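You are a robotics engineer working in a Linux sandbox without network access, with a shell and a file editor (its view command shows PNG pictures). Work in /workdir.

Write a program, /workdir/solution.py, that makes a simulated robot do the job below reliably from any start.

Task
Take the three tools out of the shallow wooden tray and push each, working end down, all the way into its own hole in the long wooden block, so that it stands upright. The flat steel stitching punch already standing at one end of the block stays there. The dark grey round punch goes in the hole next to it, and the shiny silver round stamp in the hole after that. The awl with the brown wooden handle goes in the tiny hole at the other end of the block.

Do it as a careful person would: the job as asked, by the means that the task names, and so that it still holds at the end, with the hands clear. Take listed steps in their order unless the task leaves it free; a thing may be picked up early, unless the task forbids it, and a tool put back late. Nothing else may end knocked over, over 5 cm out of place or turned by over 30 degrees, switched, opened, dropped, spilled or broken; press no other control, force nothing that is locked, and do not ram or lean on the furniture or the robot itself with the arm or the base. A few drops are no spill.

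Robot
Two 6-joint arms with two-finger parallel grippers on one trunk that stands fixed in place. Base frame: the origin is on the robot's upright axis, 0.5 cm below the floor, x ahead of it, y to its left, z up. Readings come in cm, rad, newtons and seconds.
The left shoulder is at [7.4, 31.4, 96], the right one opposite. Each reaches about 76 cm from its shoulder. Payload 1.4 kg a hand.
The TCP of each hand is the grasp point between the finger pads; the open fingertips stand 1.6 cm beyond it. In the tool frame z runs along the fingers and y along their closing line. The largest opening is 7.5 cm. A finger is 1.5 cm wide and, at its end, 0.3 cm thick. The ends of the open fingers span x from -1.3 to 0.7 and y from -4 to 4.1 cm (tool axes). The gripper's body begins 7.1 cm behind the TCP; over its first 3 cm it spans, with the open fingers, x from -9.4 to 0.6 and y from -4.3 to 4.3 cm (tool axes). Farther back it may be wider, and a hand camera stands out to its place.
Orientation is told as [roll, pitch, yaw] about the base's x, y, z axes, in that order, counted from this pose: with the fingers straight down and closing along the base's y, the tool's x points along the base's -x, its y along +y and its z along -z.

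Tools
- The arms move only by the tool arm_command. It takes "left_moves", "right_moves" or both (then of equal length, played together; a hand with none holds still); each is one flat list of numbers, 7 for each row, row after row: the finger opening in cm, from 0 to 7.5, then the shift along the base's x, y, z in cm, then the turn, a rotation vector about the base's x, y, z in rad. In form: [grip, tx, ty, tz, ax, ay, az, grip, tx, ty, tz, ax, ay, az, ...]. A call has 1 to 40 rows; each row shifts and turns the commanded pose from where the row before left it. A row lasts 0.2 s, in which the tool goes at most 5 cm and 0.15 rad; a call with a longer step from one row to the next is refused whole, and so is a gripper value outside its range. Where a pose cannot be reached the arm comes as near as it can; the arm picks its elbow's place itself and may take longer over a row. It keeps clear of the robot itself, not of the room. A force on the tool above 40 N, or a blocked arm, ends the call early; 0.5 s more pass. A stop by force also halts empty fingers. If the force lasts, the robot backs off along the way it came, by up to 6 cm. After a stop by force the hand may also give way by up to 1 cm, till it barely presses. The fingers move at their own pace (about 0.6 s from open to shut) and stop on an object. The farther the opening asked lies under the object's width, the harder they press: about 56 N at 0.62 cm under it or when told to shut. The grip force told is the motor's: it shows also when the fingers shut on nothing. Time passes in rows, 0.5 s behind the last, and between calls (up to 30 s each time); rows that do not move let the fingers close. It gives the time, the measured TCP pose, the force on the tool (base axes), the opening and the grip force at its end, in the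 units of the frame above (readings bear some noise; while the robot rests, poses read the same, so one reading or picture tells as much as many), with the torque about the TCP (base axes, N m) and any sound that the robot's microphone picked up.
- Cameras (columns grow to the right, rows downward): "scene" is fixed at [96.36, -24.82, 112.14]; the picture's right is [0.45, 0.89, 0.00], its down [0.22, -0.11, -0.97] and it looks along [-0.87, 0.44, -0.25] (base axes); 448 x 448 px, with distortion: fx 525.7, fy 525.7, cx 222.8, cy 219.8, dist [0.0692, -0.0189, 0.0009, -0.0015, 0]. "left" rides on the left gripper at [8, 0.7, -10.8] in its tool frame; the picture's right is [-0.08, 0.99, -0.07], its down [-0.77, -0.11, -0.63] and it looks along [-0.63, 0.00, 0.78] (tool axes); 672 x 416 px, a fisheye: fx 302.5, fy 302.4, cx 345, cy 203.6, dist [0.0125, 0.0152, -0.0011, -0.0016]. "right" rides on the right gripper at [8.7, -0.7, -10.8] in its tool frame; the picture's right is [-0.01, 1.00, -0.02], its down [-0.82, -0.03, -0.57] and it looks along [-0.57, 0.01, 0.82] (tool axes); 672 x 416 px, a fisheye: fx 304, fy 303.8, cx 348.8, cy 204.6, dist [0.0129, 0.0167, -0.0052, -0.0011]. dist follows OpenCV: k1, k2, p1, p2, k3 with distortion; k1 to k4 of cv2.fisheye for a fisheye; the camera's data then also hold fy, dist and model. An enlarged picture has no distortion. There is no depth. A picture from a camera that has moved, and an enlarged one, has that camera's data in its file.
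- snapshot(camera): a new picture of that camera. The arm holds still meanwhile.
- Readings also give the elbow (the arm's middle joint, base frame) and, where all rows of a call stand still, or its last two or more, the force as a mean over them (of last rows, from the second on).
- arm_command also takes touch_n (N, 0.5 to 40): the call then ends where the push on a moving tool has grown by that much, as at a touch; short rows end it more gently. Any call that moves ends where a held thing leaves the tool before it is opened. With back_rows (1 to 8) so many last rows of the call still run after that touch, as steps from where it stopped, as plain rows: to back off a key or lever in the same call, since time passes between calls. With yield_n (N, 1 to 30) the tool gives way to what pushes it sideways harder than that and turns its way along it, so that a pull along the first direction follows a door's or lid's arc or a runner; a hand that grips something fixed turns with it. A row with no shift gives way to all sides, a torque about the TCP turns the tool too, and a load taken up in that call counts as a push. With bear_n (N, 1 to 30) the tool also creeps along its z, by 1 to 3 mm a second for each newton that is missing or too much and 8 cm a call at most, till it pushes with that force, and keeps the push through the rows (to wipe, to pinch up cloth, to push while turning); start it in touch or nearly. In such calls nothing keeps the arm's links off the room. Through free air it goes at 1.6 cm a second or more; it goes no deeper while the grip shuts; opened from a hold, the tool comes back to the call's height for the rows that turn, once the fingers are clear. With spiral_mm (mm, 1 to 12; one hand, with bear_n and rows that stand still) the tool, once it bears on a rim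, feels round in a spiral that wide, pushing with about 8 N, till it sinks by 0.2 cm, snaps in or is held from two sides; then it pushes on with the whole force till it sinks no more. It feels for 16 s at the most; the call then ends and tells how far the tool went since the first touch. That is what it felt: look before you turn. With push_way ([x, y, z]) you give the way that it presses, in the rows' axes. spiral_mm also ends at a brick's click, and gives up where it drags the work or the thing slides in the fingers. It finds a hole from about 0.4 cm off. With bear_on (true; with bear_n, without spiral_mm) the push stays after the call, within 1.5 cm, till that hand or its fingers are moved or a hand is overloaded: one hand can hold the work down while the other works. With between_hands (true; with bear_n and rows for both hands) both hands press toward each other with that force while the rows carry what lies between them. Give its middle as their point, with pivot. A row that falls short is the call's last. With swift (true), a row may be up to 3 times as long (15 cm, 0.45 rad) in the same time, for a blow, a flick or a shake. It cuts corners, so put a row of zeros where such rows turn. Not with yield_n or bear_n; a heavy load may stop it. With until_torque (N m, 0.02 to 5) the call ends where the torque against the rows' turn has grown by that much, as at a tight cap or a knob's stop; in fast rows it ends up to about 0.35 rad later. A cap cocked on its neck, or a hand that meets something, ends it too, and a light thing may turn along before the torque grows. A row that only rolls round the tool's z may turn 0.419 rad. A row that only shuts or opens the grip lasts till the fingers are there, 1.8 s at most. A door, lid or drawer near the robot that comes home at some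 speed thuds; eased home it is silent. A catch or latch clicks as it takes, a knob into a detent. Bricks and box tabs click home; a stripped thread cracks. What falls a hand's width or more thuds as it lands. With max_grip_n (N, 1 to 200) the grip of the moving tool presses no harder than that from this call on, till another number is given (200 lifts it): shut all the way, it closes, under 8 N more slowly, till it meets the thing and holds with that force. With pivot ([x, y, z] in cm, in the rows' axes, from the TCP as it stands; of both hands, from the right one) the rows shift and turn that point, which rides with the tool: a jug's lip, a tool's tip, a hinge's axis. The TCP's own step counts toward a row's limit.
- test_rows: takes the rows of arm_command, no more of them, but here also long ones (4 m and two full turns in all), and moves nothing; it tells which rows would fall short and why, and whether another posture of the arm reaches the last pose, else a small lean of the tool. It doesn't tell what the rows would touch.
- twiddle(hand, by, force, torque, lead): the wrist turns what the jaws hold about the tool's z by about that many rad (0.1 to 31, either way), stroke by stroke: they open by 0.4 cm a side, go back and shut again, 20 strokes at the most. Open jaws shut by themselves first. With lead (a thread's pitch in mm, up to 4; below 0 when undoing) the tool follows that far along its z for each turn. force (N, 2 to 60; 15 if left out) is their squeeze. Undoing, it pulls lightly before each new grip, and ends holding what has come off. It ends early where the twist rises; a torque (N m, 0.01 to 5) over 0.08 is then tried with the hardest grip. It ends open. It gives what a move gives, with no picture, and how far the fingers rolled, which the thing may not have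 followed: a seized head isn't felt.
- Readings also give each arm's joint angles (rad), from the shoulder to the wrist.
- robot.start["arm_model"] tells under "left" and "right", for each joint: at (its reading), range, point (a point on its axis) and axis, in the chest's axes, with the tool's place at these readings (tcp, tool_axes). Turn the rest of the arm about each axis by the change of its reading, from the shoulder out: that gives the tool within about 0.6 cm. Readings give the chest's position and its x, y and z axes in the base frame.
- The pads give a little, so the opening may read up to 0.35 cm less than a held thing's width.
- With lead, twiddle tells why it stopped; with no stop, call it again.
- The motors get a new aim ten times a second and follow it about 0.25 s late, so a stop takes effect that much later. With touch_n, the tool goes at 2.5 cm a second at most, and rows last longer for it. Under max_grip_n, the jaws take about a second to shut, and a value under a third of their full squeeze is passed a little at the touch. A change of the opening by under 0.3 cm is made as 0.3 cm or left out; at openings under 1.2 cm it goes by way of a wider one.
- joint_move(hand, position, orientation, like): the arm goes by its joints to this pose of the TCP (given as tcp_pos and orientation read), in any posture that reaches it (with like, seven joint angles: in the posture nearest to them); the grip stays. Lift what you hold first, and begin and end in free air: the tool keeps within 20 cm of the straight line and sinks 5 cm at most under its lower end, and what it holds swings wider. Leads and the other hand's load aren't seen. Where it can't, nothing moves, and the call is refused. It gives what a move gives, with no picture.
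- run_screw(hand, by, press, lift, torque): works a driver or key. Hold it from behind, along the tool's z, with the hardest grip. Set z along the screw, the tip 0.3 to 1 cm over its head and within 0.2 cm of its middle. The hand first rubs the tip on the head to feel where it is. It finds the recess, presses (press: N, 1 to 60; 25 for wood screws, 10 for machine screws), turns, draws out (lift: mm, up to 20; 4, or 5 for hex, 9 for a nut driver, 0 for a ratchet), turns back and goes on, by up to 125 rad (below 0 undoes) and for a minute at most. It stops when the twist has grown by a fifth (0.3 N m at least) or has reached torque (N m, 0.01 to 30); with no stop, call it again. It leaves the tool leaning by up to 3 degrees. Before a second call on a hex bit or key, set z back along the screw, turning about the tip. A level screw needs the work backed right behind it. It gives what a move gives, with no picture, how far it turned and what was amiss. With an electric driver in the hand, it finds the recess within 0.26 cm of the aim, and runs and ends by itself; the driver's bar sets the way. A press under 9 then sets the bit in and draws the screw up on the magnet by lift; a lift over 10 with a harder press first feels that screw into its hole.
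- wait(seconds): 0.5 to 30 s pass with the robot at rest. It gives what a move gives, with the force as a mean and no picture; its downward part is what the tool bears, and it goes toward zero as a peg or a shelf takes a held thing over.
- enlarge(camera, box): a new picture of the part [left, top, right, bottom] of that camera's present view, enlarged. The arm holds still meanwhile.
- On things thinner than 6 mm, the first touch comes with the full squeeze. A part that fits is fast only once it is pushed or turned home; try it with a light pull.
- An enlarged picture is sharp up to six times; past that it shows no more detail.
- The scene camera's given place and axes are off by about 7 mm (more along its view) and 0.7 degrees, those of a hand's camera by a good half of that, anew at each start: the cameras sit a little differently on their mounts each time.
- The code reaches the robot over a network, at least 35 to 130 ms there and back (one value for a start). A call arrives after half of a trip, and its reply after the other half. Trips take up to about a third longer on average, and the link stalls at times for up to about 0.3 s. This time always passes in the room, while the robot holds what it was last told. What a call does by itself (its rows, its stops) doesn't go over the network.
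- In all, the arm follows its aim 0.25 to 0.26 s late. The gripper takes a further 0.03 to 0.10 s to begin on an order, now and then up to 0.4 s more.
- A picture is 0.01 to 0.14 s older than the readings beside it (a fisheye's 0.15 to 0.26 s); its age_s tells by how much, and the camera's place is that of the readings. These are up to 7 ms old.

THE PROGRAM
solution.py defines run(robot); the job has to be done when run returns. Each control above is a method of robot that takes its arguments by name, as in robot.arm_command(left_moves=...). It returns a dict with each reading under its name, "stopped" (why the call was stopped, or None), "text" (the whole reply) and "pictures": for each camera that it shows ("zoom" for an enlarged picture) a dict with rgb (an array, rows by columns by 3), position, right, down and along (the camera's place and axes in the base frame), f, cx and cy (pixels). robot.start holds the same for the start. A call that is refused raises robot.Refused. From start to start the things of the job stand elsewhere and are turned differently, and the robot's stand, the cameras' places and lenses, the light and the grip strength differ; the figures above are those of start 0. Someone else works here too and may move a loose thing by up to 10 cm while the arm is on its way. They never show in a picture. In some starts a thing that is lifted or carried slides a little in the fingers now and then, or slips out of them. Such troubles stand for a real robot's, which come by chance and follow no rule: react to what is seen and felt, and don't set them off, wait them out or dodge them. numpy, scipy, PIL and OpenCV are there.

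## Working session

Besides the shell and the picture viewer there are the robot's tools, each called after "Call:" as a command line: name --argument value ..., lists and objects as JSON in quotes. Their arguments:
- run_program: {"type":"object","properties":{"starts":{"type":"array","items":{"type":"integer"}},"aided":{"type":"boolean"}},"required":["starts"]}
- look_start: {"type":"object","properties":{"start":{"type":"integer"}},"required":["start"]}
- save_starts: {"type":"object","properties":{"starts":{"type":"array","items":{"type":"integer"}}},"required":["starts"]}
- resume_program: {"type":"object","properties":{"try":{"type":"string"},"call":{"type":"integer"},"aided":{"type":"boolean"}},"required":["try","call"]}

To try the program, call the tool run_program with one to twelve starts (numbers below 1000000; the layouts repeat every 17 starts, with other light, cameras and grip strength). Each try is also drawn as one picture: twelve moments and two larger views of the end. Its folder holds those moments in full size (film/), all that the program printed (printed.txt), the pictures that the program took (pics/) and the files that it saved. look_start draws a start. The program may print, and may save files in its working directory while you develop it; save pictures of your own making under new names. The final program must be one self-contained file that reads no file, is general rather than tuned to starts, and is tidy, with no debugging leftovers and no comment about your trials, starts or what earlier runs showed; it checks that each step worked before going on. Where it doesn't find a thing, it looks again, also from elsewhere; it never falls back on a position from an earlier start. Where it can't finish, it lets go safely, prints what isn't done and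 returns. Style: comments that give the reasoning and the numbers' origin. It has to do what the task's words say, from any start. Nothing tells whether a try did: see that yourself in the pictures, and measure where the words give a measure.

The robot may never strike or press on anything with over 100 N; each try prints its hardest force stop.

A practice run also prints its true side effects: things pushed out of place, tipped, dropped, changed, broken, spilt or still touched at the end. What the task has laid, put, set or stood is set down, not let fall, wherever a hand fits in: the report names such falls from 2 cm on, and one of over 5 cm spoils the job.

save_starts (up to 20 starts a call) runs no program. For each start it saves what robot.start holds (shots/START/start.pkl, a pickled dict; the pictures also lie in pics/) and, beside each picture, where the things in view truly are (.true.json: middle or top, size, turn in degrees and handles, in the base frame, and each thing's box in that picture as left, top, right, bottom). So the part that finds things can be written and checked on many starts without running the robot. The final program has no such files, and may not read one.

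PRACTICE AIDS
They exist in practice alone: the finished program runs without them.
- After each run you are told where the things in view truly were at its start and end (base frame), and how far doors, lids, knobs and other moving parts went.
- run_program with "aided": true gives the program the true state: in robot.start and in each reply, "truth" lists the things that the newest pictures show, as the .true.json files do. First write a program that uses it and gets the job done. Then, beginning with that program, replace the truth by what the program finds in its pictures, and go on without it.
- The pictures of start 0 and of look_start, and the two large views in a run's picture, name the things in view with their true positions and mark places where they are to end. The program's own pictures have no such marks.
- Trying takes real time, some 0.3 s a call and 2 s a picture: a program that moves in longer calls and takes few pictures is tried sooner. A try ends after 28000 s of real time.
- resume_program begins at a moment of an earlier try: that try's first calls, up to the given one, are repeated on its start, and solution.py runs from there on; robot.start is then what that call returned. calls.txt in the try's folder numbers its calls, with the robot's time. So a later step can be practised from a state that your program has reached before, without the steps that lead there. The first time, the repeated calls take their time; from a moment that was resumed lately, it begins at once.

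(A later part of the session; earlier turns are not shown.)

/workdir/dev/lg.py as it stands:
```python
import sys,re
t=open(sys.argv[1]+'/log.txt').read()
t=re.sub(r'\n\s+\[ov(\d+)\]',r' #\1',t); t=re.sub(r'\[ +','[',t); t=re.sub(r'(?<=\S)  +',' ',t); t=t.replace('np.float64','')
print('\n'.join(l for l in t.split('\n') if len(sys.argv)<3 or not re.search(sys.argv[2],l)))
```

```bash
cd /workdir && cat src/a_head.py src/b_things.py src/d_arm.py
```

```text
"""Stand the awl, the stamp and the round punch in their holes of the tool block.

The wrists cannot turn a lying tool upright in one grasp, and one arm seldom
reaches both tray and block. So one hand lifts a tool near its middle, the other
takes it over at its rear end and lowers it into its hole, and the first watches
from the side. The arms' readings are off by up to a centimetre and some degrees
while the holes leave 2 mm of play, so every fine move is made from what a hand's
own camera sees: known outlines are fitted to the edges in enlarged pictures.

Lengths are in cm, angles in rad. A pose is a pair (place, matrix of axes).
"""
import itertools

import cv2
import numpy as np
from scipy.spatial import cKDTree
from scipy.spatial.distance import cdist
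from scipy.spatial.transform import Rotation

DEG = np.pi / 180
UP = np.array([0.0, 0.0, 1.0])
SAME = (np.zeros(3), np.eye(3))     # the pose that changes nothing


# ------------------------------------------------------------------ geometry

def first(pair):
    return pair[0]


def unit(v):
    v = np.asarray(v, float)
    return v / (np.linalg.norm(v, axis=-1, keepdims=True) + 1e-12)


def rot(vector):
    return Rotation.from_rotvec(vector).as_matrix()


def rotvec(matrix):
    return Rotation.from_matrix(matrix).as_rotvec()


def heading(angle):
    """The level direction at this angle from the base's x; azimuth is its inverse."""
    return np.array([np.cos(angle), np.sin(angle), 0.0])


def azimuth(v):
    return np.arctan2(v[..., 1], v[..., 0])


def across(v, axis):
    """The part of v at right angles to the unit vector axis."""
    return v - (v @ axis) * axis


def turn_between(a, b):
    """Rotation vector of the shortest turn from direction a to direction b."""
    normal = np.cross(a, b)
    return unit(normal) * np.arctan2(np.linalg.norm(normal), a @ b)


def frame(x, z):
    """Axes with this x, and z as near to the given one as it can be."""
    x = unit(x)
    z = unit(across(z, x))
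    return np.column_stack([x, np.cross(z, x), z])


def compose(a, b):
    """The pose b, given in the frame of a (which may be a stack of poses)."""
    return a[0] + a[1] @ b[0], a[1] @ b[1]


def inverse(a):
    return -a[1].T @ a[0], a[1].T


def placed(pose, points):
    """Points that are given in the frame of this pose."""
    return pose[0] + np.asarray(points, float) @ pose[1].T


def turned_about(pose, point, vector):
    turn = rot(vector)
    return point + turn @ (pose[0] - point), turn @ pose[1]


def shifted(pose, by):
    return pose[0] + by, pose[1]


def backed(pose, by):
    """The pose moved by a vector in its own axes."""
    return compose(pose, (np.asarray(by, float), np.eye(3)))


def stacked(poses):
    """Many poses as one pair of arrays."""
    return tuple(np.array(part) for part in zip(*poses))


def balls(centres, radii):
    """Rows of x, y, z and radius: the form in which room for a body is checked."""
    return np.column_stack([centres, np.broadcast_to(radii, len(centres))])


def gap_between(some, others):
    """The least distance between two sets of balls."""
    return (cdist(some[:, :3], others[:, :3]) - some[:, 3:] - others[:, 3]).min()


# -------------------------------------------------------------------- shapes
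# All shapes were measured in enlarged pictures. An outline is a list of points
# with their tangents, in the thing's own frame, as seen from the place `eye`;
# `part` picks what of it is in sight.

def traced(lines, step):
    """An outline along these lines of corner points."""
    points, tangents = [], []
    for line in lines:
        way = np.r_[0, np.cumsum(np.linalg.norm(np.diff(line, axis=0), axis=1))]
        at = np.linspace(0, way[-1], max(10, int(way[-1] / step)), endpoint=False)
        here, ahead = (np.column_stack([np.interp(w, way, c) for c in line.T]) for w in (at, at + 0.01))
        points.append(here)
        tangents.append(unit(ahead - here))
    return np.vstack(points), np.vstack(tangents)


class Tool:
    """A round tool. Its frame has the origin at the working end and x to the rear;
    a station is a distance along that axis."""

    signed = False      # it may be lighter or darker than what lies behind it

    def __init__(self, name, hole, profile, rims, front_grip, rear_grip):
        self.name, self.hole = name, hole
        self.stations, self.radii = np.array(profile, float).T
        self.length = self.stations[-1]
        self.rims = rims
        self.front_grip, self.rear_grip = front_grip, rear_grip

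    def radius(self, station):
        return np.interp(station, self.stations, self.radii)

    def at(self, pose, station):
        return pose[0] + np.multiply.outer(station, pose[1][:, 0])

    def middle(self, pose):
        return self.at(pose, self.length / 2)

    def ends(self, pose):
        return self.at(pose, [0, self.length])

    def reversed(self, pose):
        return self.at(pose, self.length), pose[1] * [-1, -1, 1]

    def balls(self, pose):
        stations = np.linspace(0, self.length - 0.5, 12)
        return balls(self.at(pose, stations), self.radius(stations))

    def outline(self, eye, step, part=None):
        start, end = part or (0.0, self.length)
        s = np.arange(start + step / 2, end, step)
        r = self.radius(s)
        slope = (self.radius(s + 1e-3) - self.radius(s - 1e-3)) / 2e-3
        away = max(np.hypot(eye[1], eye[2]), 1e-6)
        axis = np.array([1.0, 0, 0])
        near = np.array([0, eye[1], eye[2]]) / away
        side = np.cross(axis, near)
        # On the outline the surface's normal is at right angles to the line of sight.
        cos = (r + slope * (eye[0] - s)) / away
        seen = np.abs(cos) < 0.9
        s, r, slope, cos = (a[seen, None] for a in (s, r, slope, cos))
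        points, tangents = [], []
        for sign in (-1, 1):
            out = cos * near + sign * np.sqrt(1 - cos ** 2) * side
            points.append(s * axis + r * out)
            tangents.append(axis + slope * out)
        # Of a rim, the far half is outline where its face shows, else the near half.
        for station, radius, faces in self.rims:
            if start <= station <= end:
                half = -near if (eye[0] - station) * faces > 0 else near
                a = np.linspace(-1, 1, max(3, int(2.5 * radius / step)))[:, None]
                points.append(station * axis + radius * (np.cos(a) * half + np.sin(a) * side))
                tangents.append(np.cos(a) * side - np.sin(a) * half)
        return np.vstack(points), np.vstack(tangents)


# Profiles are (station, radius); rims add the way they face. The two grips are over 4 cm
# apart, to leave room for both hands. On the awl they are the collar and the handle's
# widest part, for the fingers would slide off the cone between them.
AWL = Tool("awl", 0,
           [(0, .025), (4.39, .095), (4.4, .49), (5.5, .54), (5.55, .56), (7, .8), (9.25, 1.4),
            (10.3, 1.44), (11.3, 1.0), (11.5, .35)],
           [(0, .025, -1), (4.4, .49, -1), (4.4, .49, 1), (11.3, 1.0, 1)], 5.1, 9.7)
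STAMP = Tool("round stamp", 1,
             [(0, .55), (.18, .55), (.19, .65), (.8, .65), (2, .35), (4, .35), (4.1, .4), (9, .4),
              (9.1, .35), (10.5, .35)],
             [(.19, .65, -1), (10.5, .35, 1)], 3.5, 8.9)
PUNCH = Tool("round punch", 2,
             [(0, .21), (2.75, .5), (9.6, .5), (10, .43)],
             [(0, .21, -1), (10, .43, 1)], 3.5, 8.7)
TOOLS = (AWL, STAMP, PUNCH)


class Block:
    """The openings in the block's top. Its frame has the origin in the middle of
    that face, x toward the stitching punch and z up."""

    signed = True       # an opening is always darker than the wood around it
    SIZE = np.array([20.0, 5.5, 4.0])
    DEPTH = 3.2         # a tool's length less what shows of it when it stands on the bottom
    # Place along x, length, width, corner radii at the -x and the +x side.
    HOLES = [(-7.2, .55, .55, .23, .13), (-2.4, 1.55, 1.55, .66, .38),
             (2.4, 1.35, 1.35, .58, .33), (7.2, 2.0, 1.05, .42, .3)]
    # The last one is turned like the stitching punch in it: it only tells the ends apart.
    EXACT = (0, 1, 2)
    PLACES = np.array([(hole[0], 0, 0) for hole in HOLES])

    def outline(self, eye, step, part=None):
        a = np.linspace(0, 2 * np.pi, 97) + 0.01
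        out = np.column_stack([np.cos(a), np.sin(a), 0 * a])
        rings = []
        for index in part:
            x, length, width, *radii = self.HOLES[index]
            r = np.where(out[:, :1] < 0, *radii)
            rings.append([x, 0, 0] + np.sign(out) * ([length / 2, width / 2, 0] - r) + r * out)
        return traced(rings, step)


BLOCK = Block()


class Fingers:
    """The wide open fingers as their own camera sees them, in the tool frame."""

    signed = True       # black plastic
    # Along the outer front edge, over the tip and back along the inner rear edge;
    # y counts from the pad.
    EDGE = np.array([(.55, .92, -1.8), (.55, .63, -.9), (.55, .33, 1.2), (.5, .21, 1.56), (.5, .05, 1.56),
                     (.3, .02, 1.6), (-.5, .02, 1.6), (-2.1, .05, .1)])

    def __init__(self, gap):
        self.gap = gap

    def outline(self, eye, step, part=None):
        edge = self.EDGE + [0, self.gap / 2, 0]
        return traced([edge, edge[::-1] * [1, -1, 1]], step)


# ---------------------------------------------------------------------- arms

class Trouble(Exception):
    """A step has not worked; the text tells what was seen or felt."""


class Hopeless(Trouble):
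    """Trying again would not help."""


class Slipped(Trouble):
    """The fingers are empty; `place` is where the tool would be if they were not."""

    def __init__(self, tool, place):
        super().__init__(f"the {tool.name} has slipped out of the fingers")
        self.place = place


PAD = np.array([-0.4, 0, 0.25])         # the middle of the pads, in the tool frame
STAND_OFF = np.array([2.5, 0, -5.0])    # from where a hand comes to take a tool over


def in_hand(station, slant):
    """A tool's pose in a hand that holds it at this station. The working end points
    to the camera's side at a slant of 0, and along the fingers at a right angle."""
    way = np.array([np.cos(slant), 0, np.sin(slant)])
    return PAD + station * way, frame(-way, np.array([0.0, 1, 0]))


def centred(held):
    """A pose in the hand once the pads have closed on it."""
    return held[0] * [1, 0, 1], frame(held[1][:, 0] * [1, 0, 1], np.array([0.0, 1, 0]))


def eased(rows):
    """Shares of a way that would take so many rows at full pace, with a soft start
    and stop: after a sudden stop the joints come to rest less surely."""
    t = np.linspace(0, 1, int(1.5 * rows) + 4)[1:, None]
    return t * t * (3 - 2 * t)


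class Arm:
    """One arm with its gripper and its camera.

    The link lengths and joint ranges are those of robot.start["arm_model"]. The
    joints: a swivel, three hinges in one upright plane, a sideways swing, a roll."""

    UPPER, FORE, BEND, WRIST = 26.4, 25.225, 0.2403, 7.4
    LOW = np.array([-2.0, -1.536, 0.40, -1.536, -1.536, -2.059])
    HIGH = np.array([2.0, 2.059, 3.054, 1.536, 1.536, 2.059])
    # How far friction keeps each joint's reading behind its command at the least, so that
    # making up for it never overshoots.
    LAG = np.array([3.0, 10.0, 6.0, 3.0, 3.5, 3.0]) / 1000

    def __init__(self, robot, name):
        self.robot, self.name = robot, name
        self.base = np.array([6.0, 30.0 if name == "left" else -30.0, 96.0])
        self.opening = 7.5
        self.lead = 0.0                     # how far the joints' commands are ahead of them
        self.other = None
        self.tool = self.held = None        # what it holds, and that thing's pose in the hand
        self.failures = 0                   # how many steps have failed since it took that
        self.exit = None                    # the pose that leads straight out of a tight place
        self.read(robot.start)
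        self.lens = robot.start["pictures"][name]
        axes = frame(self.lens["right"], np.asarray(self.lens["along"], float))
        self.mount = compose(inverse(self.pose), (np.asarray(self.lens["position"], float), axes))
        self.mount_error = np.zeros(3)

    def read(self, reply):
        turn = Rotation.from_euler("xyz", reply[self.name + "_orientation"]).as_matrix()
        self.pose = np.array(reply[self.name + "_tcp_pos"], float), turn @ np.diag([-1.0, 1, -1])
        self.gap = reply[self.name + "_finger_gap"]

    def chain(self, q):
        """The elbow's place, the wrist hinge's, the swing motor's, and the tool's pose."""
        out = heading(q[0])
        upper, fore, last, ahead = (np.sin(a) * out + np.cos(a) * UP for a in (
            q[1], q[1] + q[2] - self.BEND, q[1:4].sum(), q[1:4].sum() + np.pi / 2))
        z = np.cos(q[4]) * last + np.sin(q[4]) * heading(q[0] + np.pi / 2)
        x = np.cos(q[5]) * ahead + np.sin(q[5]) * np.cross(z, ahead)
        elbow = self.base + 2 * out + self.UPPER * upper
        hinge = elbow + self.FORE * fore
        wrist = hinge + self.WRIST * last
        return elbow, hinge, wrist - 6.5 * ahead, (wrist + 4.4 * x + 16.63 * z, frame(x, z))

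    def pose_at(self, q):
        return self.chain(q)[-1]

    def joints(self, pose):
        """The joint angles for a pose, or for a stack of poses."""
        x, y, z = np.moveaxis(pose[1], -1, 0)
        wrist = pose[0] - 4.4 * x - 16.63 * z - self.base
        out = unit(wrist * [1, 1, 0])
        pitch = np.arctan2((z * out).sum(-1), z[..., 2]) % (2 * np.pi)
        swing = np.arcsin(np.clip((z * np.cross(UP, out)).sum(-1), -1, 1))
        ahead = np.cos(pitch)[..., None] * out - np.sin(pitch)[..., None] * UP
        roll = np.arctan2(-(ahead * y).sum(-1), (ahead * x).sum(-1))
        far = (wrist * out).sum(-1) - 2 - self.WRIST * np.sin(pitch)
        high = wrist[..., 2] - self.WRIST * np.cos(pitch)
        cos = (far ** 2 + high ** 2 - self.UPPER ** 2 - self.FORE ** 2) / (2 * self.UPPER * self.FORE)
        elbow = np.arccos(np.clip(cos, -1, 1))      # too far gives a straight arm: out of range
        lift = np.arctan2(far, high) - np.arctan2(self.FORE * np.sin(elbow),
                                                  self.UPPER + self.FORE * np.cos(elbow))
        elbow = elbow + self.BEND
        return np.stack([azimuth(out), lift, elbow, pitch - lift - elbow, swing, roll], -1)

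    def room(self, pose):
        """How far the tightest joint is from the end of its range. A nearly straight
        elbow counts half, since what is left of its way adds little reach."""
        q = self.joints(pose)
        return np.minimum((q - self.LOW) * [1, 1, 0.5, 1, 1, 1], self.HIGH - q).min(-1)

    def hand_balls(self, opening):
        """Balls that cover the hand as the pictures show it, in the tool frame."""
        finger = np.array([(.55, 2, -4.9), (.55, .6, -.9), (.4, .1, 1.4), (-.4, .1, 1.4), (-3.6, .6, -1.3),
                           (-9.4, 2, -4.8)]) + [0, opening / 2, 0]
        plate = np.array([(-.7, 3, -6.7), (-8.1, 3, -6.7), (-8.1, -3, -6.7), (-.7, -3, -6.7), (-.7, 3, -6.7)])
        motors = [(-4.4, 0, -10, 3.3), (-4.4, 0, -13.5, 3.4), (-4.4, 0, -17, 3.8)]
        camera = [(1.5, 0, -11.7, 1.3), (5, 0, -11.7, 1.3), (8.9, 0, -11.7, 2.2)]
        return np.vstack([balls(traced([finger, finger * [1, -1, 1]], 1.0)[0], 0.3),
                          balls(traced([plate], 1.8)[0], 1.6), motors, camera])

    def balls(self, pose=None, opening=None):
        """Balls that cover the forearm, the hand and what it holds, in the base frame."""
        pose = pose or self.pose
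        hand = self.hand_balls(opening or self.opening or self.gap)
        if self.tool:
            hand = np.vstack([hand, self.tool.balls(self.held)])
        elbow, hinge, motor, _ = self.chain(self.joints(pose))
        return np.vstack([balls(placed(pose, hand[:, :3]), hand[:, 3]),
                          balls(np.vstack([np.linspace(elbow, hinge, 6), motor]), 4.3)])

    def send(self, rows):
        try:
            reply = self.robot.arm_command(**{self.name + "_moves": np.ravel(rows).tolist()})
        except self.robot.Refused as refusal:
            raise Trouble(f"a move was refused: {refusal}")
        self.read(reply)
        self.other.read(reply)
        return reply["stopped"]

    def check_hold(self):
        """Empty fingers read 0, the thinnest shaft over 0.5."""
        if self.tool and self.gap < 0.3:
            tool, self.tool = self.tool, None
            raise Slipped(tool, tool.middle(compose(self.pose, self.held)))

    def follow(self, path, pressing=False):
        """Go through these joint angles, one to a row. Each joint's command runs ahead
        by its lag, else a joint that turns back would stand still for up to a
        centimetre of the tool's way."""
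        for row in range(0, len(path), 40):
            part = path[row:row + 40]
            now = self.joints(self.pose)
            ways = np.diff(part, axis=0, prepend=now[None]) * len(part)
            leads = self.LAG * np.clip(ways / 0.002, -1, 1)
            poses = [self.pose_at(q) for q in np.vstack([now + self.lead, part + leads])]
            stopped = self.send([[self.opening, *(b[0] - a[0]), *rotvec(b[1] @ a[1].T)]
                                 for a, b in zip(poses, poses[1:])])
            # What a joint is still short of its goal is sag in free air, and pressure in touch.
            self.lead = 0.0 if stopped else leads[-1] + pressing * (part[-1] - self.joints(self.pose))
            self.check_hold()
            self.other.check_hold()
            if not pressing and (stopped or np.linalg.norm(self.pose_at(part[-1])[0] - self.pose[0]) > 3):
                raise Trouble(f"the {self.name} arm was stopped on its way")

    def line(self, start, goal, step):
        """Joint angles for a straight line, by so many cm a row."""
        shift, turn = goal[0] - start[0], rotvec(goal[1] @ start[1].T)
        shares = eased(max(np.linalg.norm(shift) / step, np.linalg.norm(turn) / 0.1))
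        return self.joints((start[0] + shares * shift, rot(shares * turn) @ start[1]))

    def straight(self, pose, step=2.0, pressing=False):
        """The joints are so soft that a goal 1 cm inside something presses on it with about 8 N."""
        self.follow(self.line(self.pose, pose, step), pressing)

    def leave(self):
        """Back out of a tight place, if the hand is in one."""
        if self.exit:
            way_out, self.exit = self.exit, None
            self.straight(way_out, 1.2)

    def arc(self, start, goal):
        """Joint angles for a smooth swing. A straight line between far poses could
        leave the joints' ranges; this way cannot."""
        start, goal = self.joints(start), self.joints(goal)
        poses = [self.pose_at(q) for q in np.linspace(start, goal, 9)]
        # Rows of 3.5 cm and 0.11 rad at most leave room for the lag within a row's limits.
        pace = max(max(np.linalg.norm(b[0] - a[0]) / 3.5, np.linalg.norm(rotvec(b[1] @ a[1].T)) / 0.11)
                   for a, b in zip(poses, poses[1:]))
        return start + (goal - start) * eased(8 * pace)

    def grip(self, opening):
        self.opening = float(opening)
        self.send([self.opening] + [0.0] * 6)

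    def take(self, tool, pose, station, give=0.25):
        """Shut the fingers on a tool in this pose, and tell by their gap whether they
        have it by the right part, allowing for the pads' give. If not, open again."""
        opening = self.opening
        self.grip(0)
        widest = 2 * tool.radius(station + np.linspace(-1, 2, 9)).max()
        log('  take', self.name, self.gap, self.robot.last['left_wrist_force'], self.robot.last['right_wrist_force'])
        if not 2 * tool.radius(station) - give < self.gap < widest + 0.05:
            self.grip(opening)
            return False
        self.tool, self.held, self.failures = tool, centred(compose(inverse(self.pose), pose)), 0
        return True

    def release(self, tool):
        """Open just enough to come off, so that the fingers stay off the next tool."""
        self.tool = None
        self.grip(max(self.gap, 2 * tool.radius(self.station())) + 1.7)

    def station(self):
        """How far from its working end the tool is held."""
        return placed(inverse(self.held), PAD)[0]

    def look(self, points, margin):
        """An enlarged picture of these points, with a margin in cm around them."""
        local = placed(inverse(compose(self.pose, self.mount)), np.atleast_2d(points))
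        angles = np.arctan2(np.hypot(local[:, :1], local[:, 1:2]), local[:, 2:])
        pixels = [self.lens["cx"], self.lens["cy"]] + self.lens["f"] * angles * unit(local[:, :2])
        pad = self.lens["f"] * margin / np.linalg.norm(local, axis=1, keepdims=True)
        size = np.array(self.lens["rgb"].shape[1::-1])
        low, high = np.clip([(pixels - pad).min(0), (pixels + pad).max(0)], 0, size)
        side = int(np.clip((high - low).max(), size[0] / 6, size[1]))     # sharp up to six times
        left, top = (int(a) for a in np.clip((low + high - side) / 2, 0, size - side))
        reply = self.robot.enlarge(camera=self.name, box=[left, top, left + side, top + side])
        return View(reply["pictures"]["zoom"], self.pose[1] @ self.mount_error)

    def viewpoint(self, target, bearing, dip, distance):
        """The hand's pose that shows the target in the half of the picture that the
        fingers leave free: 19 degrees off the camera's axis."""
        sight = np.cos(dip) * heading(bearing) - np.sin(dip) * UP
        camera = frame(np.cross(UP, sight), sight) @ rot([-19 * DEG, 0, 0])
        return compose((target - distance * sight, camera), inverse(self.mount))
```

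```bash
cd /workdir && ls runs | tail -5 && ls runs/024_start409 && python dev/lg.py runs/024_start409 'travel|block |posts' | tail -60 | cut -c1-220; cat dev/rec.py | head -80
```

```text
023_start414
023_start415
024_start409
024_start411
024_start414
calls.txt
film
film.png
fits.txt
log.txt
ov001.jpg
ov002.jpg
ov003.jpg
ov004.jpg
ov005.jpg
ov006.jpg
ov007.jpg
ov008.jpg
ov009.jpg
ov010.jpg
ov011.jpg
ov012.jpg
ov013.jpg
ov014.jpg
ov015.jpg
ov016.jpg
ov017.jpg
ov018.jpg
ov019.jpg
ov020.jpg
ov021.jpg
ov022.jpg
ov023.jpg
ov024.jpg
ov025.jpg
ov026.jpg
ov027.jpg
ov028.jpg
ov029.jpg
ov030.jpg
ov031.jpg
ov032.jpg
ov033.jpg
ov034.jpg
ov035.jpg
ov036.jpg
ov037.jpg
ov038.jpg
ov039.jpg
ov040.jpg
ov041.jpg
ov042.jpg
ov043.jpg
ov044.jpg
ov045.jpg
ov046.jpg
ov047.jpg
ov048.jpg
ov049.jpg
ov050.jpg
ov051.jpg
ov052.jpg
ov053.jpg
ov054.jpg
ov055.jpg
ov056.jpg
ov057.jpg
ov058.jpg
ov059.jpg
ov060.jpg
ov061.jpg
ov062.jpg
ov063.jpg
ov064.jpg
ov065.jpg
ov066.jpg
ov067.jpg
ov068.jpg
ov069.jpg
ov070.jpg
pics
printed.txt
rec.txt
solution.py
    lying round punch ((0.85), array([49.4, 2.8, 77.1])) ((0.84), array([45.5, 2.1, 82. ]))
TROUBLE 236 623.7 the round punch lies where no hand can take it
    lying round punch ((0.88), array([49.2, 2.8, 77.3])) ((0.83), array([49.4, 3. , 77.1]))
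TROUBLE 238 626.1 the round punch lies where no hand can take it
    lying round punch ((0.89), array([47.7, 2.6, 79.1])) ((0.86), array([49.3, 2.9, 77.1]))
TROUBLE 240 628.6 the round punch lies where no hand can take it
    lying round punch ((0.89), array([45.3, 2.2, 81.8])) ((0.87), array([49.5, 2.9, 77. ]))
  grasp right 8.7 (1, 30) 0 0.58
  examine right 45 45 0.55
    lying round punch
TROUBLE 245 643.9 the round punch is no longer where it was seen
    lying round punch ((1.1), array([48.4, 2. , 79.2])) ((1.03), array([47.6, 2. , 80.5]))
TROUBLE 248 656.9 the round punch lies where no hand can take it
    lying round punch ((1.11), array([49.6, 2. , 77.5])) ((1.03), array([48.6, 2. , 79.2]))
TROUBLE 250 659.4 the round punch lies where no hand can take it
    lying round punch ((1.06), array([48.6, 2. , 79.1])) ((1.03), array([46.5, 2.1, 81.8]))
TROUBLE 252 662.2 the round punch lies where no hand can take it
    lying round punch ((1.05), array([47.4, 2. , 80.6])) ((1.02), array([48.7, 2. , 79.2]))
TROUBLE 254 664.7 the round punch lies where no hand can take it
    lying round punch ((1.07), array([48.4, 2. , 79.2])) ((1.04), array([48.7, 2.1, 79.1]))
TROUBLE 256 667.2 the round punch lies where no hand can take it
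block? [47.78 -7.55 79.43] 0.96 [47.42 -8.55 83.7 ] [0.01 0.05 1. ]
  inspect awl 0.73 [-0.09 0.02 -2.95] [0.01 -0. 1. ] #065
  inspect round stamp 0.91 [0.11 -0. -3.15] [-0. 0. 1.] #066
===== awl 670.4
===== round stamp 670.4
===== round punch 670.4
    lying round punch ((1.24), array([46.5, 3.9, 83.7])) ((1.2), array([47.5, 3.4, 82.3]))
TROUBLE 260 676.1 the round punch lies where no hand can take it
    lying round punch ((1.2), array([47.3, 3.4, 82.3])) ((1.17), array([47.5, 3.4, 82.3]))
TROUBLE 262 678.6 the round punch lies where no hand can take it
    lying round punch ((1.2), array([47.2, 3.3, 82.3])) ((1.15), array([48.4, 2.7, 80.8]))
TROUBLE 264 681.1 the round punch lies where no hand can take it
    lying round punch ((1.15), array([48.3, 2.7, 80.8])) ((1.15), array([48.5, 2.7, 80.9]))
TROUBLE 266 683.6 the round punch lies where no hand can take it
    lying round punch ((1.21), array([47.3, 3.3, 82.2])) ((1.15), array([47.6, 3.3, 82.3]))
TROUBLE 268 686.1 the round punch lies where no hand can take it
    lying round punch ((1.18), array([47.1, 3.3, 82.3])) ((1.17), array([47.2, 3.3, 82.3]))
TROUBLE 270 688.6 the round punch lies where no hand can take it
    lying round punch ((1.19), array([47.3, 3.4, 82.3])) ((1.1), array([48.6, 2.7, 80.8]))
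TROUBLE 272 691.1 the round punch lies where no hand can take it
    lying round punch ((1.19), array([47.4, 3.3, 82.2])) ((1.19), array([47.2, 3.4, 82.3]))
  grasp right 8.7 (1, 35) 10 0.42
  examine right 0 45 0.29
    lying round punch ((1.04), array([47.8, 3.4, 79.6])) ((0.88), array([46.6, 3.5, 80.9]))
measure [(0.99), (0.8)] [(1.86), (1.16)] [47.33 3.44 80.2 ] [-0.01 0.06 0.05] [0.99 -0.11 -0.01] [0.14 -0.79 0.15] [(1.6, 0.5), (1.96, 0.52)] #067 #068
TROUBLE 282 712.4 the round punch lies where no hand can take it
    lying round punch ((1.24), array([49.1, 1.8, 78.1])) ((1.05), array([46.4, 2. , 82. ]))
TROUBLE 285 732.8 the round punch lies where no hand can take it
    lying round punch ((1.21), array([47.4, 2. , 80.8])) ((1.04), array([47.5, 2. , 80.8]))
TROUBLE 287 735.3 the round punch lies where no hand can take it
    lying round punch ((1.2), array([49.3, 1.8, 78.1])) ((1.04), array([48.5, 1.8, 79.5]))
TROUBLE 289 737.6 the round punch lies where no hand can take it
    lying round punch ((1.24), array([49.2, 1.8, 78. ])) ((1.07), array([47.5, 1.9, 80.9]))
TROUBLE 291 740.0 the round punch lies where no hand can take it
block? [47.5 -7.78 79.74] 0.97 [47.4 -8.59 83.73] [0.01 0.05 1. ]
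  inspect awl 0.76 [-0.08 0.02 -2.95] [0.01 -0. 1. ] #069
  inspect round stamp 0.92 [0.09 -0. -3.2 ] [-0. 0. 1.] #070
END 752.7 ['awl', 'round stamp']


# ---- development harness (not part of the final program)
import json as _json, builtins as _b, time as _time
np.set_printoptions(suppress=True,precision=2,linewidth=200)
def log(*a):
    with open('log.txt','a') as f: _b.print(*[round(x,2) if isinstance(x,(float,np.floating)) else x for x in a],file=f)
class Rec:
    def __init__(s,robot):
        s.r=robot; s.start=robot.start; s.Refused=robot.Refused; s.n=0; s.last=robot.start; s.truth={t['name']:t for t in robot.start.get('truth',[])}
    def __getattr__(s,name):
        def call(**kw):
            r=getattr(s.r,name)(**kw); s.n+=1
            if 'left_tcp_pos' in r: s.last=r
            if name=='enlarge': _looks[0]+=1; s.truth.update({t['name']:t for t in r.get('truth',[])})
            d={k:v for k,v in s.last.items() if k.startswith(('left_','right_','time'))}
            d.update(n=s.n,call=name,kw=kw,stopped=r.get('stopped'))
            if name in('enlarge','snapshot'): d['truth']=r.get('truth')
            else:
                extra=[l for l in r['text'].split('\n') if not l.startswith(('left_','right_','chest','time_s','truth')) and 'joints allow' not in l and 'stops so far' not in l]
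                if r['stopped'] or extra: log('   !!',s.n,r['stopped'],extra)
            with open('rec.txt','a') as f: f.write(_json.dumps(d,default=lambda o:np.asarray(o).tolist())+'\n')
            return r
        return call
_TN={'awl':'scratch awl','round stamp':'star stamp','round punch':'round hole punch'}
_HN={'awl':'awl hole','round stamp':'star stamp hole','round punch':'round hole punch hole'}
def truly(robot,tool):
    t,h=robot.truth.get(_TN[tool.name]),robot.truth.get(_HN[tool.name])
    if not t or not h: return ''
    return f"TRUE c-h {np.array(t['centre'])-h['top']-[0,0,3.2+tool.length/2]} tilt {t['tilt']}"
_shown=[0]
def show(view,*items):
    im=np.ascontiguousarray(view.rgb.astype(np.uint8))
    for sh,pose,part in items:
        px,n=view.drawn(pose,*view.outline(sh,pose,0.12,part)); b=view.pull(px,n,1.2,sh.signed)[1]
        for p,bb in zip(px,b): cv2.circle(im,tuple(np.clip(p*8,-1e5,1e5).round().astype(int).tolist()),9,(0,255,0) if bb>0.4 else (255,0,255),-1,cv2.LINE_AA,3)
    _shown[0]+=1; cv2.imwrite(f'ov{_shown[0]:03d}.jpg',im[::-1,::-1,::-1])
    with open('fits.txt','a') as f: f.write(_json.dumps(dict(ov=_shown[0],look=_looks[0],eye=view.eye.tolist(),items=[(getattr(sh,'name','block'),pose[0].tolist(),pose[1].tolist(),part and [float(x) for x in part]) for sh,pose,part in items]))+'\n')
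    log(f'      [ov{_shown[0]:03d}]')
_looks=[0]
```

```bash
cd /workdir && grep -h TROUBLE runs/02[123]_*/log.txt | cut -d' ' -f4- | sort | uniq -c | sort -rn; cat src/c_vision.py
```

```text
      4 the round punch has slipped out of the fingers
      3 the right hand got no firm hold of the awl
      2 two looks at the round stamp do not agree
      2 the round punch is no longer where it was seen
      2 the awl is held out beyond the right hand's reach
      1 two looks at the awl do not agree
      1 the round stamp is not where it was expected
      1 the round stamp is no longer where it was seen
# -------------------------------------------------------------------- vision

class View:
    """An enlarged picture (so without distortion) with its camera and its edges."""

    def __init__(self, picture, shift=0.0):
        self.rgb = np.asarray(picture["rgb"], np.float32)
        self.eye = np.asarray(picture["position"], float) + shift
        self.axes = frame(picture["right"], np.asarray(picture["along"], float))
        self.f = picture["f"]
        self.centre = np.array([picture["cx"], picture["cy"]])
        self.size = np.array(self.rgb.shape[1::-1])
        self._find_edges()

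    def _find_edges(self):
        """Colour edges to a fraction of a pixel. Their weight levels off at a few
        times the picture's own grain: the outline of the mirror-like stamp against
        wood is faint, and has to count as much as the highlights inside it."""
        smooth = cv2.GaussianBlur(self.rgb, (0, 0), 0.8)
        gx, gy = (cv2.Scharr(smooth, cv2.CV_32F, *d) / 32 for d in ((1, 0), (0, 1)))
        xx, yy, xy = (gx * gx).sum(2), (gy * gy).sum(2), (gx * gy).sum(2)
        size = np.sqrt((xx + yy + np.hypot(xx - yy, 2 * xy)) / 2)
        angle = np.arctan2(*(cv2.GaussianBlur(a, (0, 0), 0.8) for a in (2 * xy, xx - yy))) / 2
        nx, ny = np.cos(angle), np.sin(angle)
        v, u = np.indices(size.shape, np.float32)
        before, after = (cv2.remap(size, u + k * nx, v + k * ny, cv2.INTER_LINEAR) for k in (-1, 1))
        grain = max(np.percentile(size, 35), 0.5)
        # Sharpening leaves a faint echo beside each strong edge; drop those.
        strongest = cv2.dilate(size, np.ones((5, 5), np.uint8))
        ridge = (size >= before) & (size > after) & (size > 2.5 * grain) & (size > 0.2 * strongest)
        size, before, after = size[ridge], before[ridge], after[ridge]
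        normal = np.column_stack([nx[ridge], ny[ridge]])
        offset = (after - before) / (2 * (2 * size - before - after))
        lighter = gx[ridge].sum(1) * normal[:, 0] + gy[ridge].sum(1) * normal[:, 1]
        self.edges = np.column_stack([u[ridge], v[ridge]]) + normal * offset[:, None]
        self.normals = np.where(lighter[:, None] < 0, -normal, normal)   # dark to light
        self.weights = size ** 2 / (size ** 2 + (4 * grain) ** 2)
        self.tree = cKDTree(self.edges)

    def pixels(self, points):
        local = (np.asarray(points, float) - self.eye) @ self.axes
        return self.centre + self.f * local[..., :2] / np.maximum(local[..., 2:], 0.1)

    def on_plane(self, pixels, plane):
        """Where these pixels' rays meet the xy plane of the pose `plane`, in its frame."""
        rays = np.column_stack([(pixels - self.centre) / self.f, np.ones(len(pixels))])
        rays = rays @ self.axes.T @ plane[1]
        eye = placed(inverse(plane), self.eye)
        far = -eye[2] / np.where(np.abs(rays[:, 2:]) < 1e-6, 1e-6, rays[:, 2:])
        return eye[:2] + rays[:, :2] * np.where(far > 0, far, 1e4)

    def inside(self, pixels):
        return np.all((pixels > 2) & (pixels < self.size - 3), axis=-1)

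    def colours(self, points):
        at = np.clip(self.pixels(points).round(), 0, self.size - 1).astype(int)
        return self.rgb[at[..., 1], at[..., 0]] + 5     # so that ratios of near black stay sane

    def drawn(self, pose, points, tangents):
        """An outline's pixels and its normals in the picture."""
        pixels = self.pixels(placed(pose, points))
        way = unit(self.pixels(placed(pose, points + 0.01 * tangents)) - pixels)
        return pixels, np.column_stack([-way[:, 1], way[:, 0]])

    def outline(self, shape, pose, step, part):
        return shape.outline(placed(inverse(pose), self.eye), step, part)

    def pull(self, pixels, normals, blur, signed):
        """For each outline point: how far along its normal the best edge near it
        lies (pixels), and how well that edge backs it (0 to 1)."""
        far, near = self.tree.query(pixels, k=10, distance_upper_bound=2.5 * blur + 1)
        found = np.isfinite(far)
        near = np.where(found, near, 0)
        offset = np.einsum("nki,ni->nk", self.edges[near] - pixels[:, None], normals)
        agree = np.einsum("nki,ni->nk", self.normals[near], normals)
        # An edge counts in full within 14 degrees of the outline's direction, and not beyond 32.
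        agree = np.clip(((agree if signed else np.abs(agree)) - 0.85) / 0.12, 0, 1)
        backing = found * agree * self.weights[near] * np.exp(-0.5 * (offset / blur) ** 2)
        best = np.arange(len(pixels)), backing.argmax(1)
        return offset[best], backing[best]

    def support(self, shape, pose, part=None):
        """The share of an outline that has an edge within about a pixel: 0.8 or more for
        the crisp holes, 0.5 or more for a tool, and up to 0.4 on wood grain or clutter."""
        drawn = self.drawn(pose, *self.outline(shape, pose, 0.08, part))
        return float(self.pull(*drawn, 1.2, shape.signed)[1].mean())

    def cuts(self, tool, pose, stations, aside=0.0, margin=0.6):
        """Colours across a tool at these stations: five on it, one on either side."""
        side = unit(np.cross(pose[1][:, 0], pose[0] - self.eye))
        middle, width = tool.at(pose, stations) + aside * side, tool.radius(stations)[:, None] * side
        return (self.colours([middle + k * width for k in (-.6, -.3, 0, .3, .6)]),
                self.colours([middle + k * (width + margin * side) for k in (-1, 1)]))

    def contrast(self, tool, pose, stations):
        """How clearly the tool differs there from both its sides (0 to 1). Wood grain
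        changes a colour by a tenth or so."""
        own, beside = (np.log(colours) for colours in self.cuts(tool, pose, stations))
        change = np.abs(own - beside[:, None]).max(-1).min(0).mean(0)
        return change ** 2 / (change ** 2 + 0.2 ** 2)


class Chart:
    """A view's edges, cast on a plane and sorted by direction, so that an outline
    can be tried at all shifts within `reach` of the plane's origin at once."""

    WAYS = 24       # 15 degrees each: about as well as an edge's direction is known

    def __init__(self, view, plane, reach, margin, cell, signed):
        self.view, self.plane, self.cell = view, plane, cell
        self.ways = self.WAYS if signed else self.WAYS // 2
        self.reach = np.ceil(np.broadcast_to(reach, 2) / cell).astype(int)
        self.shifts = cell * (np.dstack(np.indices(2 * self.reach + 1)) - self.reach) @ plane[1][:, :2].T
        self.margin = int(margin / cell)
        size = 2 * (self.reach + self.margin) + 1
        places, ways = self._cast(view.edges, view.normals)
        cells = (places / cell).round().astype(int) + size // 2
        on = np.all((cells >= 0) & (cells < size), axis=1)
        cells, ways, weights = cells[on], ways[on], view.weights[on]
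        maps = np.zeros((self.ways, *size), np.float32)
        for step in (-1, 0, 1):
            way = ways.round() + step
            share = weights * np.clip(1.7 - np.abs(way - ways), 0, 1)
            np.maximum.at(maps, (way.astype(int) % self.ways, *cells.T), share)
        spread = np.ones((3, 3), np.uint8)
        for layer in maps:
            wide = cv2.dilate(layer, spread)
            layer[:] = np.maximum(np.maximum(layer, 0.9 * wide), 0.5 * cv2.dilate(wide, spread))
            layer -= 0.5 * cv2.blur(layer, (21, 21))    # clutter backs any outline a little
        # Kept as whole percents, which add up much faster.
        self.windows = np.lib.stride_tricks.sliding_window_view(
            (100 * maps).astype(np.int8), 2 * self.reach + 1, axis=(1, 2))

    def _cast(self, pixels, normals):
        places = self.view.on_plane(pixels, self.plane)
        way = self.view.on_plane(pixels + normals[:, ::-1] * [0.5, -0.5], self.plane) - places
        return places, np.arctan2(way[:, 1], way[:, 0]) * self.WAYS / (2 * np.pi)

    def scores(self, shape, pose, part=None, scale=1.0):
        """How well the shape's outline is backed at each shift from this pose."""
        outline = self.view.outline(shape, pose, 3 * self.cell, part)
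        places, ways = self._cast(*self.view.drawn(pose, *outline))
        cells = np.clip((scale * places / self.cell).round().astype(int) + self.margin, 0, 2 * self.margin)
        hits = self.windows[ways.round().astype(int) % self.ways, cells[:, 0], cells[:, 1]]
        return hits.sum(0, dtype=np.int16).astype(np.float32) / (100 * len(hits))

    def peak(self, scores):
        """The best score and its shift in the base frame."""
        at = np.unravel_index(scores.argmax(), scores.shape)
        return float(scores[at]), self.shifts[at]

    def peaks(self, scores, way, count):
        """The cells of the best scores that lie side by side across this direction:
        the tray's rim, beside a tool, may well score higher than the tool."""
        scores, aside = scores.copy(), self.shifts @ unit(np.cross(way, self.plane[1][:, 2]))
        for _ in range(count):
            at = np.unravel_index(scores.argmax(), scores.shape)
            if scores[at] > -1:
                yield at
                scores[np.abs(aside - aside[at]) < 1.6] = -1


def fit(shape, pose, sights, slack=1.0, tilt=0.1, blurs=(3, 2, 2, 1.5, 1.5, 1, 1, 1)):
    """Draw a pose onto the edges of one or more views (Gauss-Newton).

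    A sight is (view, link, part): link leads from the pose's frame to the view's.
    slack (cm) and tilt (rad) tell how far off the pose may be; they decide what the
    pictures leave open. Outline points count as good to a pixel: single ones are
    better, but their errors are not independent."""
    prior = np.diag(1 / np.r_[slack * np.ones(3), tilt * np.ones(3)] ** 2)
    moved, pivot = np.zeros(6), None
    for blur in blurs:
        matrix, vector = prior.copy(), -prior @ moved
        for view, link, part in sights:
            seen = compose(link, pose)
            points, tangents = view.outline(shape, seen, 0.08, part)
            pivot = points.mean(0) if pivot is None else pivot
            pixels, normals = view.drawn(seen, points, tangents)
            offset, backing = view.pull(pixels, normals, blur, shape.signed)
            # Pixels along the normal for each cm that a point moves, in the shape's axes.
            nudged = view.pixels(placed(seen, points + 0.01 * np.eye(3)[:, None]))
            slope = ((nudged - pixels) * normals).sum(-1).T / 0.01
            rows = np.hstack([slope, np.cross(points - pivot, slope)])
            matrix += rows.T @ (rows * backing[:, None])
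            vector += rows.T @ (offset * backing)
        step = np.linalg.solve(matrix, vector)
        moved += step
        turn = rot(step[3:])
        pose = compose(pose, (pivot + step[:3] - turn @ pivot, turn))
    return pose


def seek(view, shape, pose, part, reach, swing, depth):
    """The best backed poses near a guess, shifted across the line of sight by up to
    `reach` and turned about it by up to `swing`, at each of some distances up to
    `depth` nearer or farther."""
    points = placed(pose, view.outline(shape, pose, 0.3, part)[0])
    middle = (points.min(0) + points.max(0)) / 2
    size, distance = np.linalg.norm(points - middle, axis=1).max(), np.linalg.norm(view.eye - middle)
    toward = (view.eye - middle) / distance
    cell = max(2 * distance / view.f, reach / 50)
    plane = middle, frame(across(view.axes[:, 0], toward), toward)
    chart = Chart(view, plane, reach, 1.5 * size, cell, shape.signed)

    def steps(limit, cells):
        """Turns or scalings in steps that move the outline's far ends by so many cells."""
        step = cells * cell / size
        return step * np.arange(-round(limit / step), round(limit / step) + 1)

    turns = [turned_about(pose, middle, angle * toward) for angle in steps(swing, 2.5)]
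    for scale in 1 + steps(depth / distance, 1.7):
        scores = np.array([chart.scores(shape, turned, part, scale) for turned in turns])
        for at in chart.peaks(scores.max(0), pose[1][:, 0], 1 + (reach > 1.5)):
            place, axes = turns[scores[:, at[0], at[1]].argmax()]
            yield place - middle + view.eye + (middle + chart.shifts[at] - view.eye) / scale, axes


# ------------------------------------------------------------ finding things

def backing(tool, pose, sights):
    return np.mean([view.support(tool, compose(link, pose), part) for view, link, part in sights])


def ending(tool, pose, sights):
    """How clearly the tool's body stops where its ends should be (up to 1)."""
    near, signs = np.linspace(0.05, 1.2, 8), np.repeat([1, -1], 8) / 8
    steps = [view.contrast(tool, compose(link, pose), end + inward * np.r_[near, -near]) @ signs
             for view, link, part in sights for end, inward in ((0, 1), (tool.length, -1))
             if not part or part[0] <= end <= part[1]]
    return sum(steps) / (2 * len(sights))


def merit(tool, pose, sights):
    """A shaft's long sides back its outline wherever that is slid to, and the streaks
    mirrored in the stamp back one that is too small. So the ends count as well. A tool
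    in plain view comes to about 1, one partly behind a finger to 0.6."""
    return backing(tool, pose, sights) + ending(tool, pose, sights) / 2


def settle(tool, pose, view, part=None):
    """Fit a tool to one view without changing its distance."""
    facing = pose[0], frame(pose[1][:, 0], view.eye - pose[0])
    return fit(tool, facing, [(view, SAME, part)], (0.3, 0.3, 1e-3), 0.03)


def match(tool, guess, view, part, reach, depth):
    """A tool's best pose in one view, up to `reach` beside a guess and `depth` before or behind it."""
    near = seek(view, tool, guess, part, reach, min(8 * reach, 16) * DEG, depth)
    return max((settle(tool, pose, view, part) for pose in near),
               key=lambda pose: merit(tool, pose, [(view, SAME, part)]))


def slid(tool, pose, sights, reach):
    """The best pose along the tool's own axis."""
    return max((backed(pose, [s, 0, 0]) for s in np.arange(-reach, reach + 0.01, 0.05)),
               key=lambda pose: merit(tool, pose, sights))


def locate(tool, pose, sights, reach, slide):
    """A tool's pose, up to `reach` beside a guess and `slide` along it.

    One view tells well only the plane through its camera and the tool's axis: a
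    shaft's width is too poor a measure of its distance. So the guess is moved no
    more than it takes to lie in that plane; with two views, to where the planes
    meet. A second round sets the outline again, now that its size is right."""
    for reach, slide in ((reach, slide), (0.25, min(slide, 0.5))):
        normals, misses = [], []
        for view, link, part in sights:
            guess = compose(link, pose)
            seen = match(tool, guess, view, part, reach, reach / 2 + 1.2 * (not part))
            normal = unit(np.cross(seen[0] - view.eye, seen[1][:, 0]))
            normals.append(normal @ guess[1][:, 1:])
            misses.append((view.eye - tool.ends(guess)) @ normal)
        moves = np.linalg.lstsq(np.array(normals), np.array(misses), rcond=0.05)[0]
        tip, rear = tool.ends(pose) + (pose[1][:, 1:] @ moves).T
        pose = slid(tool, (tip, frame(rear - tip, pose[1][:, 2])), sights, slide)
    return pose


def farther(tool, pose, view, by):
    return shifted(pose, by * unit(tool.middle(pose) - view.eye))


def sized(tool, pose, sights, doubt):
    """The merit and the pose at the distance that suits the tool's size in these
    views. The given distance may well be off by `doubt`, so that much costs little."""
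    found = []
    for by in np.linspace(-2 * doubt, 2 * doubt, 2 * round(10 * doubt) + 1):
        poses = [settle(tool, slid(tool, farther(tool, pose, sight[0], by), [sight], 0.6), sight[0])
                 for sight in sights]
        merits = [merit(tool, one, [sight]) for one, sight in zip(poses, sights)]
        shift = np.mean([tool.middle(one) for one in poses], axis=0) - tool.middle(pose)
        found.append((np.mean(merits) - 0.036 * (by / doubt) ** 2, shifted(pose, shift)))
    return max(found, key=first)


def survey(tool, guess, sights, reach, doubt):
    """The merit and the pose of a tool up to `reach` from a guess, in views from one
    hand. They are off alike, so it is enough that it is found in one of them. Its
    long sides are easily found; its ends are sought from several places along them."""
    found, steps = [], min(int(reach), 3)
    for sight in sights:
        view, line = sight[0], locate(tool, guess, [sight], reach, reach)
        near = (match(tool, backed(line, [s, 0, 0]), view, None, 0.6, 2 * doubt)
                for s in range(-steps, steps + 1))
        pose = max(near, key=lambda pose: merit(tool, pose, [sight]))
        # Back to the line's distance: what the size tells is weighed afterwards.
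        toward, middle = across(line[0] - view.eye, line[1][:, 0]), tool.middle(pose)
        pose = farther(tool, pose, view, (line[0] - middle) @ toward / (unit(middle - view.eye) @ toward))
        found.append(sized(tool, locate(tool, pose, sights, 1.0, 0.3), sights, doubt))
    score, (tip, axes) = max(found, key=first)
    return score, (tip, frame(axes[:, 0], guess[1][:, 2]))      # not spun, so a grasp planned on it holds


def pointing(view, tool, pose):
    """How well the shape of the working end alone is backed: the shaft fits either way round."""
    return max(view.support(tool, backed(pose, [s, 0, 0]), (0, 2.2)) for s in np.linspace(-0.3, 0.3, 13))


def looks_like(view, tool, pose):
    """Tell the tools from other things and from each other by comparing colours, which
    holds in any light. The awl's brass collar is 14 to 20 degrees yellower in hue than
    its handle. A steel tool is a narrow grey strip, with far more blue for its red than
    the wood on both sides; the stamp is as light as that wood, the punch half as light."""
    def hue(colours):
        red, green, blue = colours.T
        return np.median(np.arctan2(3 ** 0.5 * (green - blue), 2 * red - green - blue))

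    def grey(colours):
        return colours[..., 2] / colours[..., 0]

    def greyer(cut):
        return np.median(grey(cut[0])) / np.percentile(grey(cut[1]), 30, axis=1).max()

    if tool is AWL:
        own, beside = view.cuts(tool, pose, np.linspace(6, 9.5, 15))
        near_side = shifted(pose, 0.4 * unit(across(view.eye - pose[0], pose[1][:, 0])))
        collar = view.cuts(tool, near_side, np.linspace(4.6, 5.3, 5))[0]
        looks_like.last = float(round(greyer((own, beside)), 2)), float(round((hue(collar) - hue(own)) / DEG))  # DEV
        return greyer((own, beside)) < 1.05 and 9 * DEG < hue(collar) - hue(own) < 30 * DEG
    # From afar the outline may have settled half on the shadow, so look a little to the sides.
    own, beside = cut = max((view.cuts(tool, pose, np.linspace(1, 7.5, 25), aside, 0.3)
                             for aside in np.linspace(-0.45, 0.45, 7)), key=greyer)
    light = np.median(own[..., 0]) / np.median(beside[..., 0], axis=1).max()
    looks_like.last = round(float(greyer(cut)), 2), round(float(light), 2)  # DEV
    return greyer(cut) > 1.22 and np.median(grey(own)) < 1.35 and (light > 0.72) == (tool is STAMP)


def may_stand(view, tool, pose, block):
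    """Whether what seems to lie in this pose may really stand in one of the holes."""
    sight = unit(tool.middle(pose) - view.eye)
    misses = np.cross(placed(block, Block.PLACES + 4 * UP) - view.eye, sight)
    return abs(unit(np.cross(sight, pose[1][:, 0]))[2]) < 0.15 and np.linalg.norm(misses, axis=1).min() < 3


def find_lying(view, tool, middle, reach, cell, block):
    """The pose of a tool that lies within `reach` of this place of its middle, if there is one."""
    chart, sights = Chart(view, (middle, np.eye(3)), reach, 7.5, cell, False), [(view, SAME, None)]
    rough, poses = [], []
    for angle in np.linspace(0, 2 * np.pi, int(14 / cell), endpoint=False):    # a cell and a bit at the ends
        pose = middle - tool.length / 2 * heading(angle), frame(heading(angle), UP)
        scores = chart.scores(tool, pose)
        for at in chart.peaks(scores, heading(angle), 4):
            rough.append((scores[at], shifted(pose, chart.shifts[at])))
    # Pencils, rules and the tray's edges score well too, so a good many are looked at closely.
    for score, pose in sorted(rough, key=first, reverse=True):
        alike = [other for other in poses if other[1][:, 0] @ pose[1][:, 0] > 0.95
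                 and abs((tool.middle(pose) - other[0]) @ other[1][:, 1]) < 1.2]
        if score > 0.25 and not alike and len(poses) < 14:
            poses.append(pose)
    poses = [match(tool, pose, view, None, 0.8, 3) for pose in poses]      # it may lie on something
    found = [(merit(tool, pose, sights), pose) for pose in poses
             if looks_like(view, tool, pose) and not may_stand(view, tool, pose, block)
             and (tool is AWL or ending(tool, pose, sights) > 0.2)]      # a mere edge has no ends
    log('    lying', tool.name, *[(round(m, 2), tool.middle(p).round(1)) for m, p in sorted(found, key=first)[::-1][:2]])
    pose = max([(0.72, None)] + found, key=first)[1]
    if not pose:
        return None
    # Partly hidden, it seems smaller and so farther than it is; but it is no lower than the bench.
    sight, lowest = tool.middle(pose) - view.eye, block[0][2] - Block.SIZE[2] + tool.radii.max()
    return shifted(pose, sight * max(lowest - tool.middle(pose)[2], 0) / sight[2])


def find_block(view, middle, reach, angles):
    """The block's support and its pose, sought within `reach` of this middle.

    Each opening is sought by itself; then the four are put together in a row, with
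    some give, since the plane's height and tilt are only roughly known. A row that
    is one hole off scores nearly as well, so the best few are all fitted."""
    cell = max(0.04, np.max(reach) / 350)
    chart = Chart(view, (middle, np.eye(3)), np.asarray(reach) + 8.0, 1.5, cell, True)
    places, give, apart = Block.PLACES[:, 0], int(0.22 / cell), int(1 / cell)

    def around(at, cells):
        return tuple(slice(max(k - cells, 0), max(k + cells + 1, 0)) for k in at)

    def fitted(cells, maps):
        spots, trust = [], []
        for at, scores in zip(cells, maps):
            near = np.zeros_like(scores)
            near[around(at, give + 1)] = 1
            score, shift = chart.peak(near * scores)
            spots.append(middle + shift)
            trust.append(max(score - 0.2, 1e-3))
        way, centre = np.polyfit(places, np.array(spots), 1, w=trust)
        # A row that seems too long is nearer than the plane.
        scale = np.clip(np.linalg.norm(way), 0.85, 1.15)
        pose = view.eye + (centre - view.eye) / scale, frame(heading(azimuth(way)), UP)
        pose = fit(BLOCK, pose, [(view, SAME, Block.EXACT)], blurs=(4, 3, 2, 1.5, 1, 1, 0.7, 0.7))
        return view.support(BLOCK, pose, Block.EXACT), pose

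    rows = []
    for group in np.array_split(angles, int(np.ptp(angles) / (30 * DEG)) + 1):
        axes = frame(heading(group.mean()), UP)
        maps = [chart.scores(BLOCK, (middle - x * axes[:, 0], axes), [i]) for i, x in enumerate(places)]
        loose = [cv2.dilate(m, np.ones((2 * give + 1,) * 2, np.uint8))[::2, ::2] for m in maps]
        for angle, scale in itertools.product(group, np.arange(0.88, 1.13, 0.03)):
            steps = (scale * places[:, None] * heading(angle)[:2] / (2 * cell)).round().astype(int)
            total = sum(np.roll(m, -step, (0, 1)) for m, step in zip(loose, steps))
            for _ in range(2):
                at = np.unravel_index(total.argmax(), total.shape)
                rows.append((total[at], 2 * (steps + at), maps))
                total[around(at, apart)] = -1
    found = []
    while rows and len(found) < 4:
        _, cells, maps = max(rows, key=first)
        found.append(fitted(cells, maps))
        rows = [row for row in rows if np.abs(row[1] - cells).max() > 2 * apart]
    return max(found, key=first)
```

```bash
cd /workdir && python dev/mont.py 2 700 runs/024_start409/ov067.jpg runs/024_start409/ov068.jpg runs/024_start409/ov069.jpg runs/024_start409/film.png
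```

```text
(no output)
```

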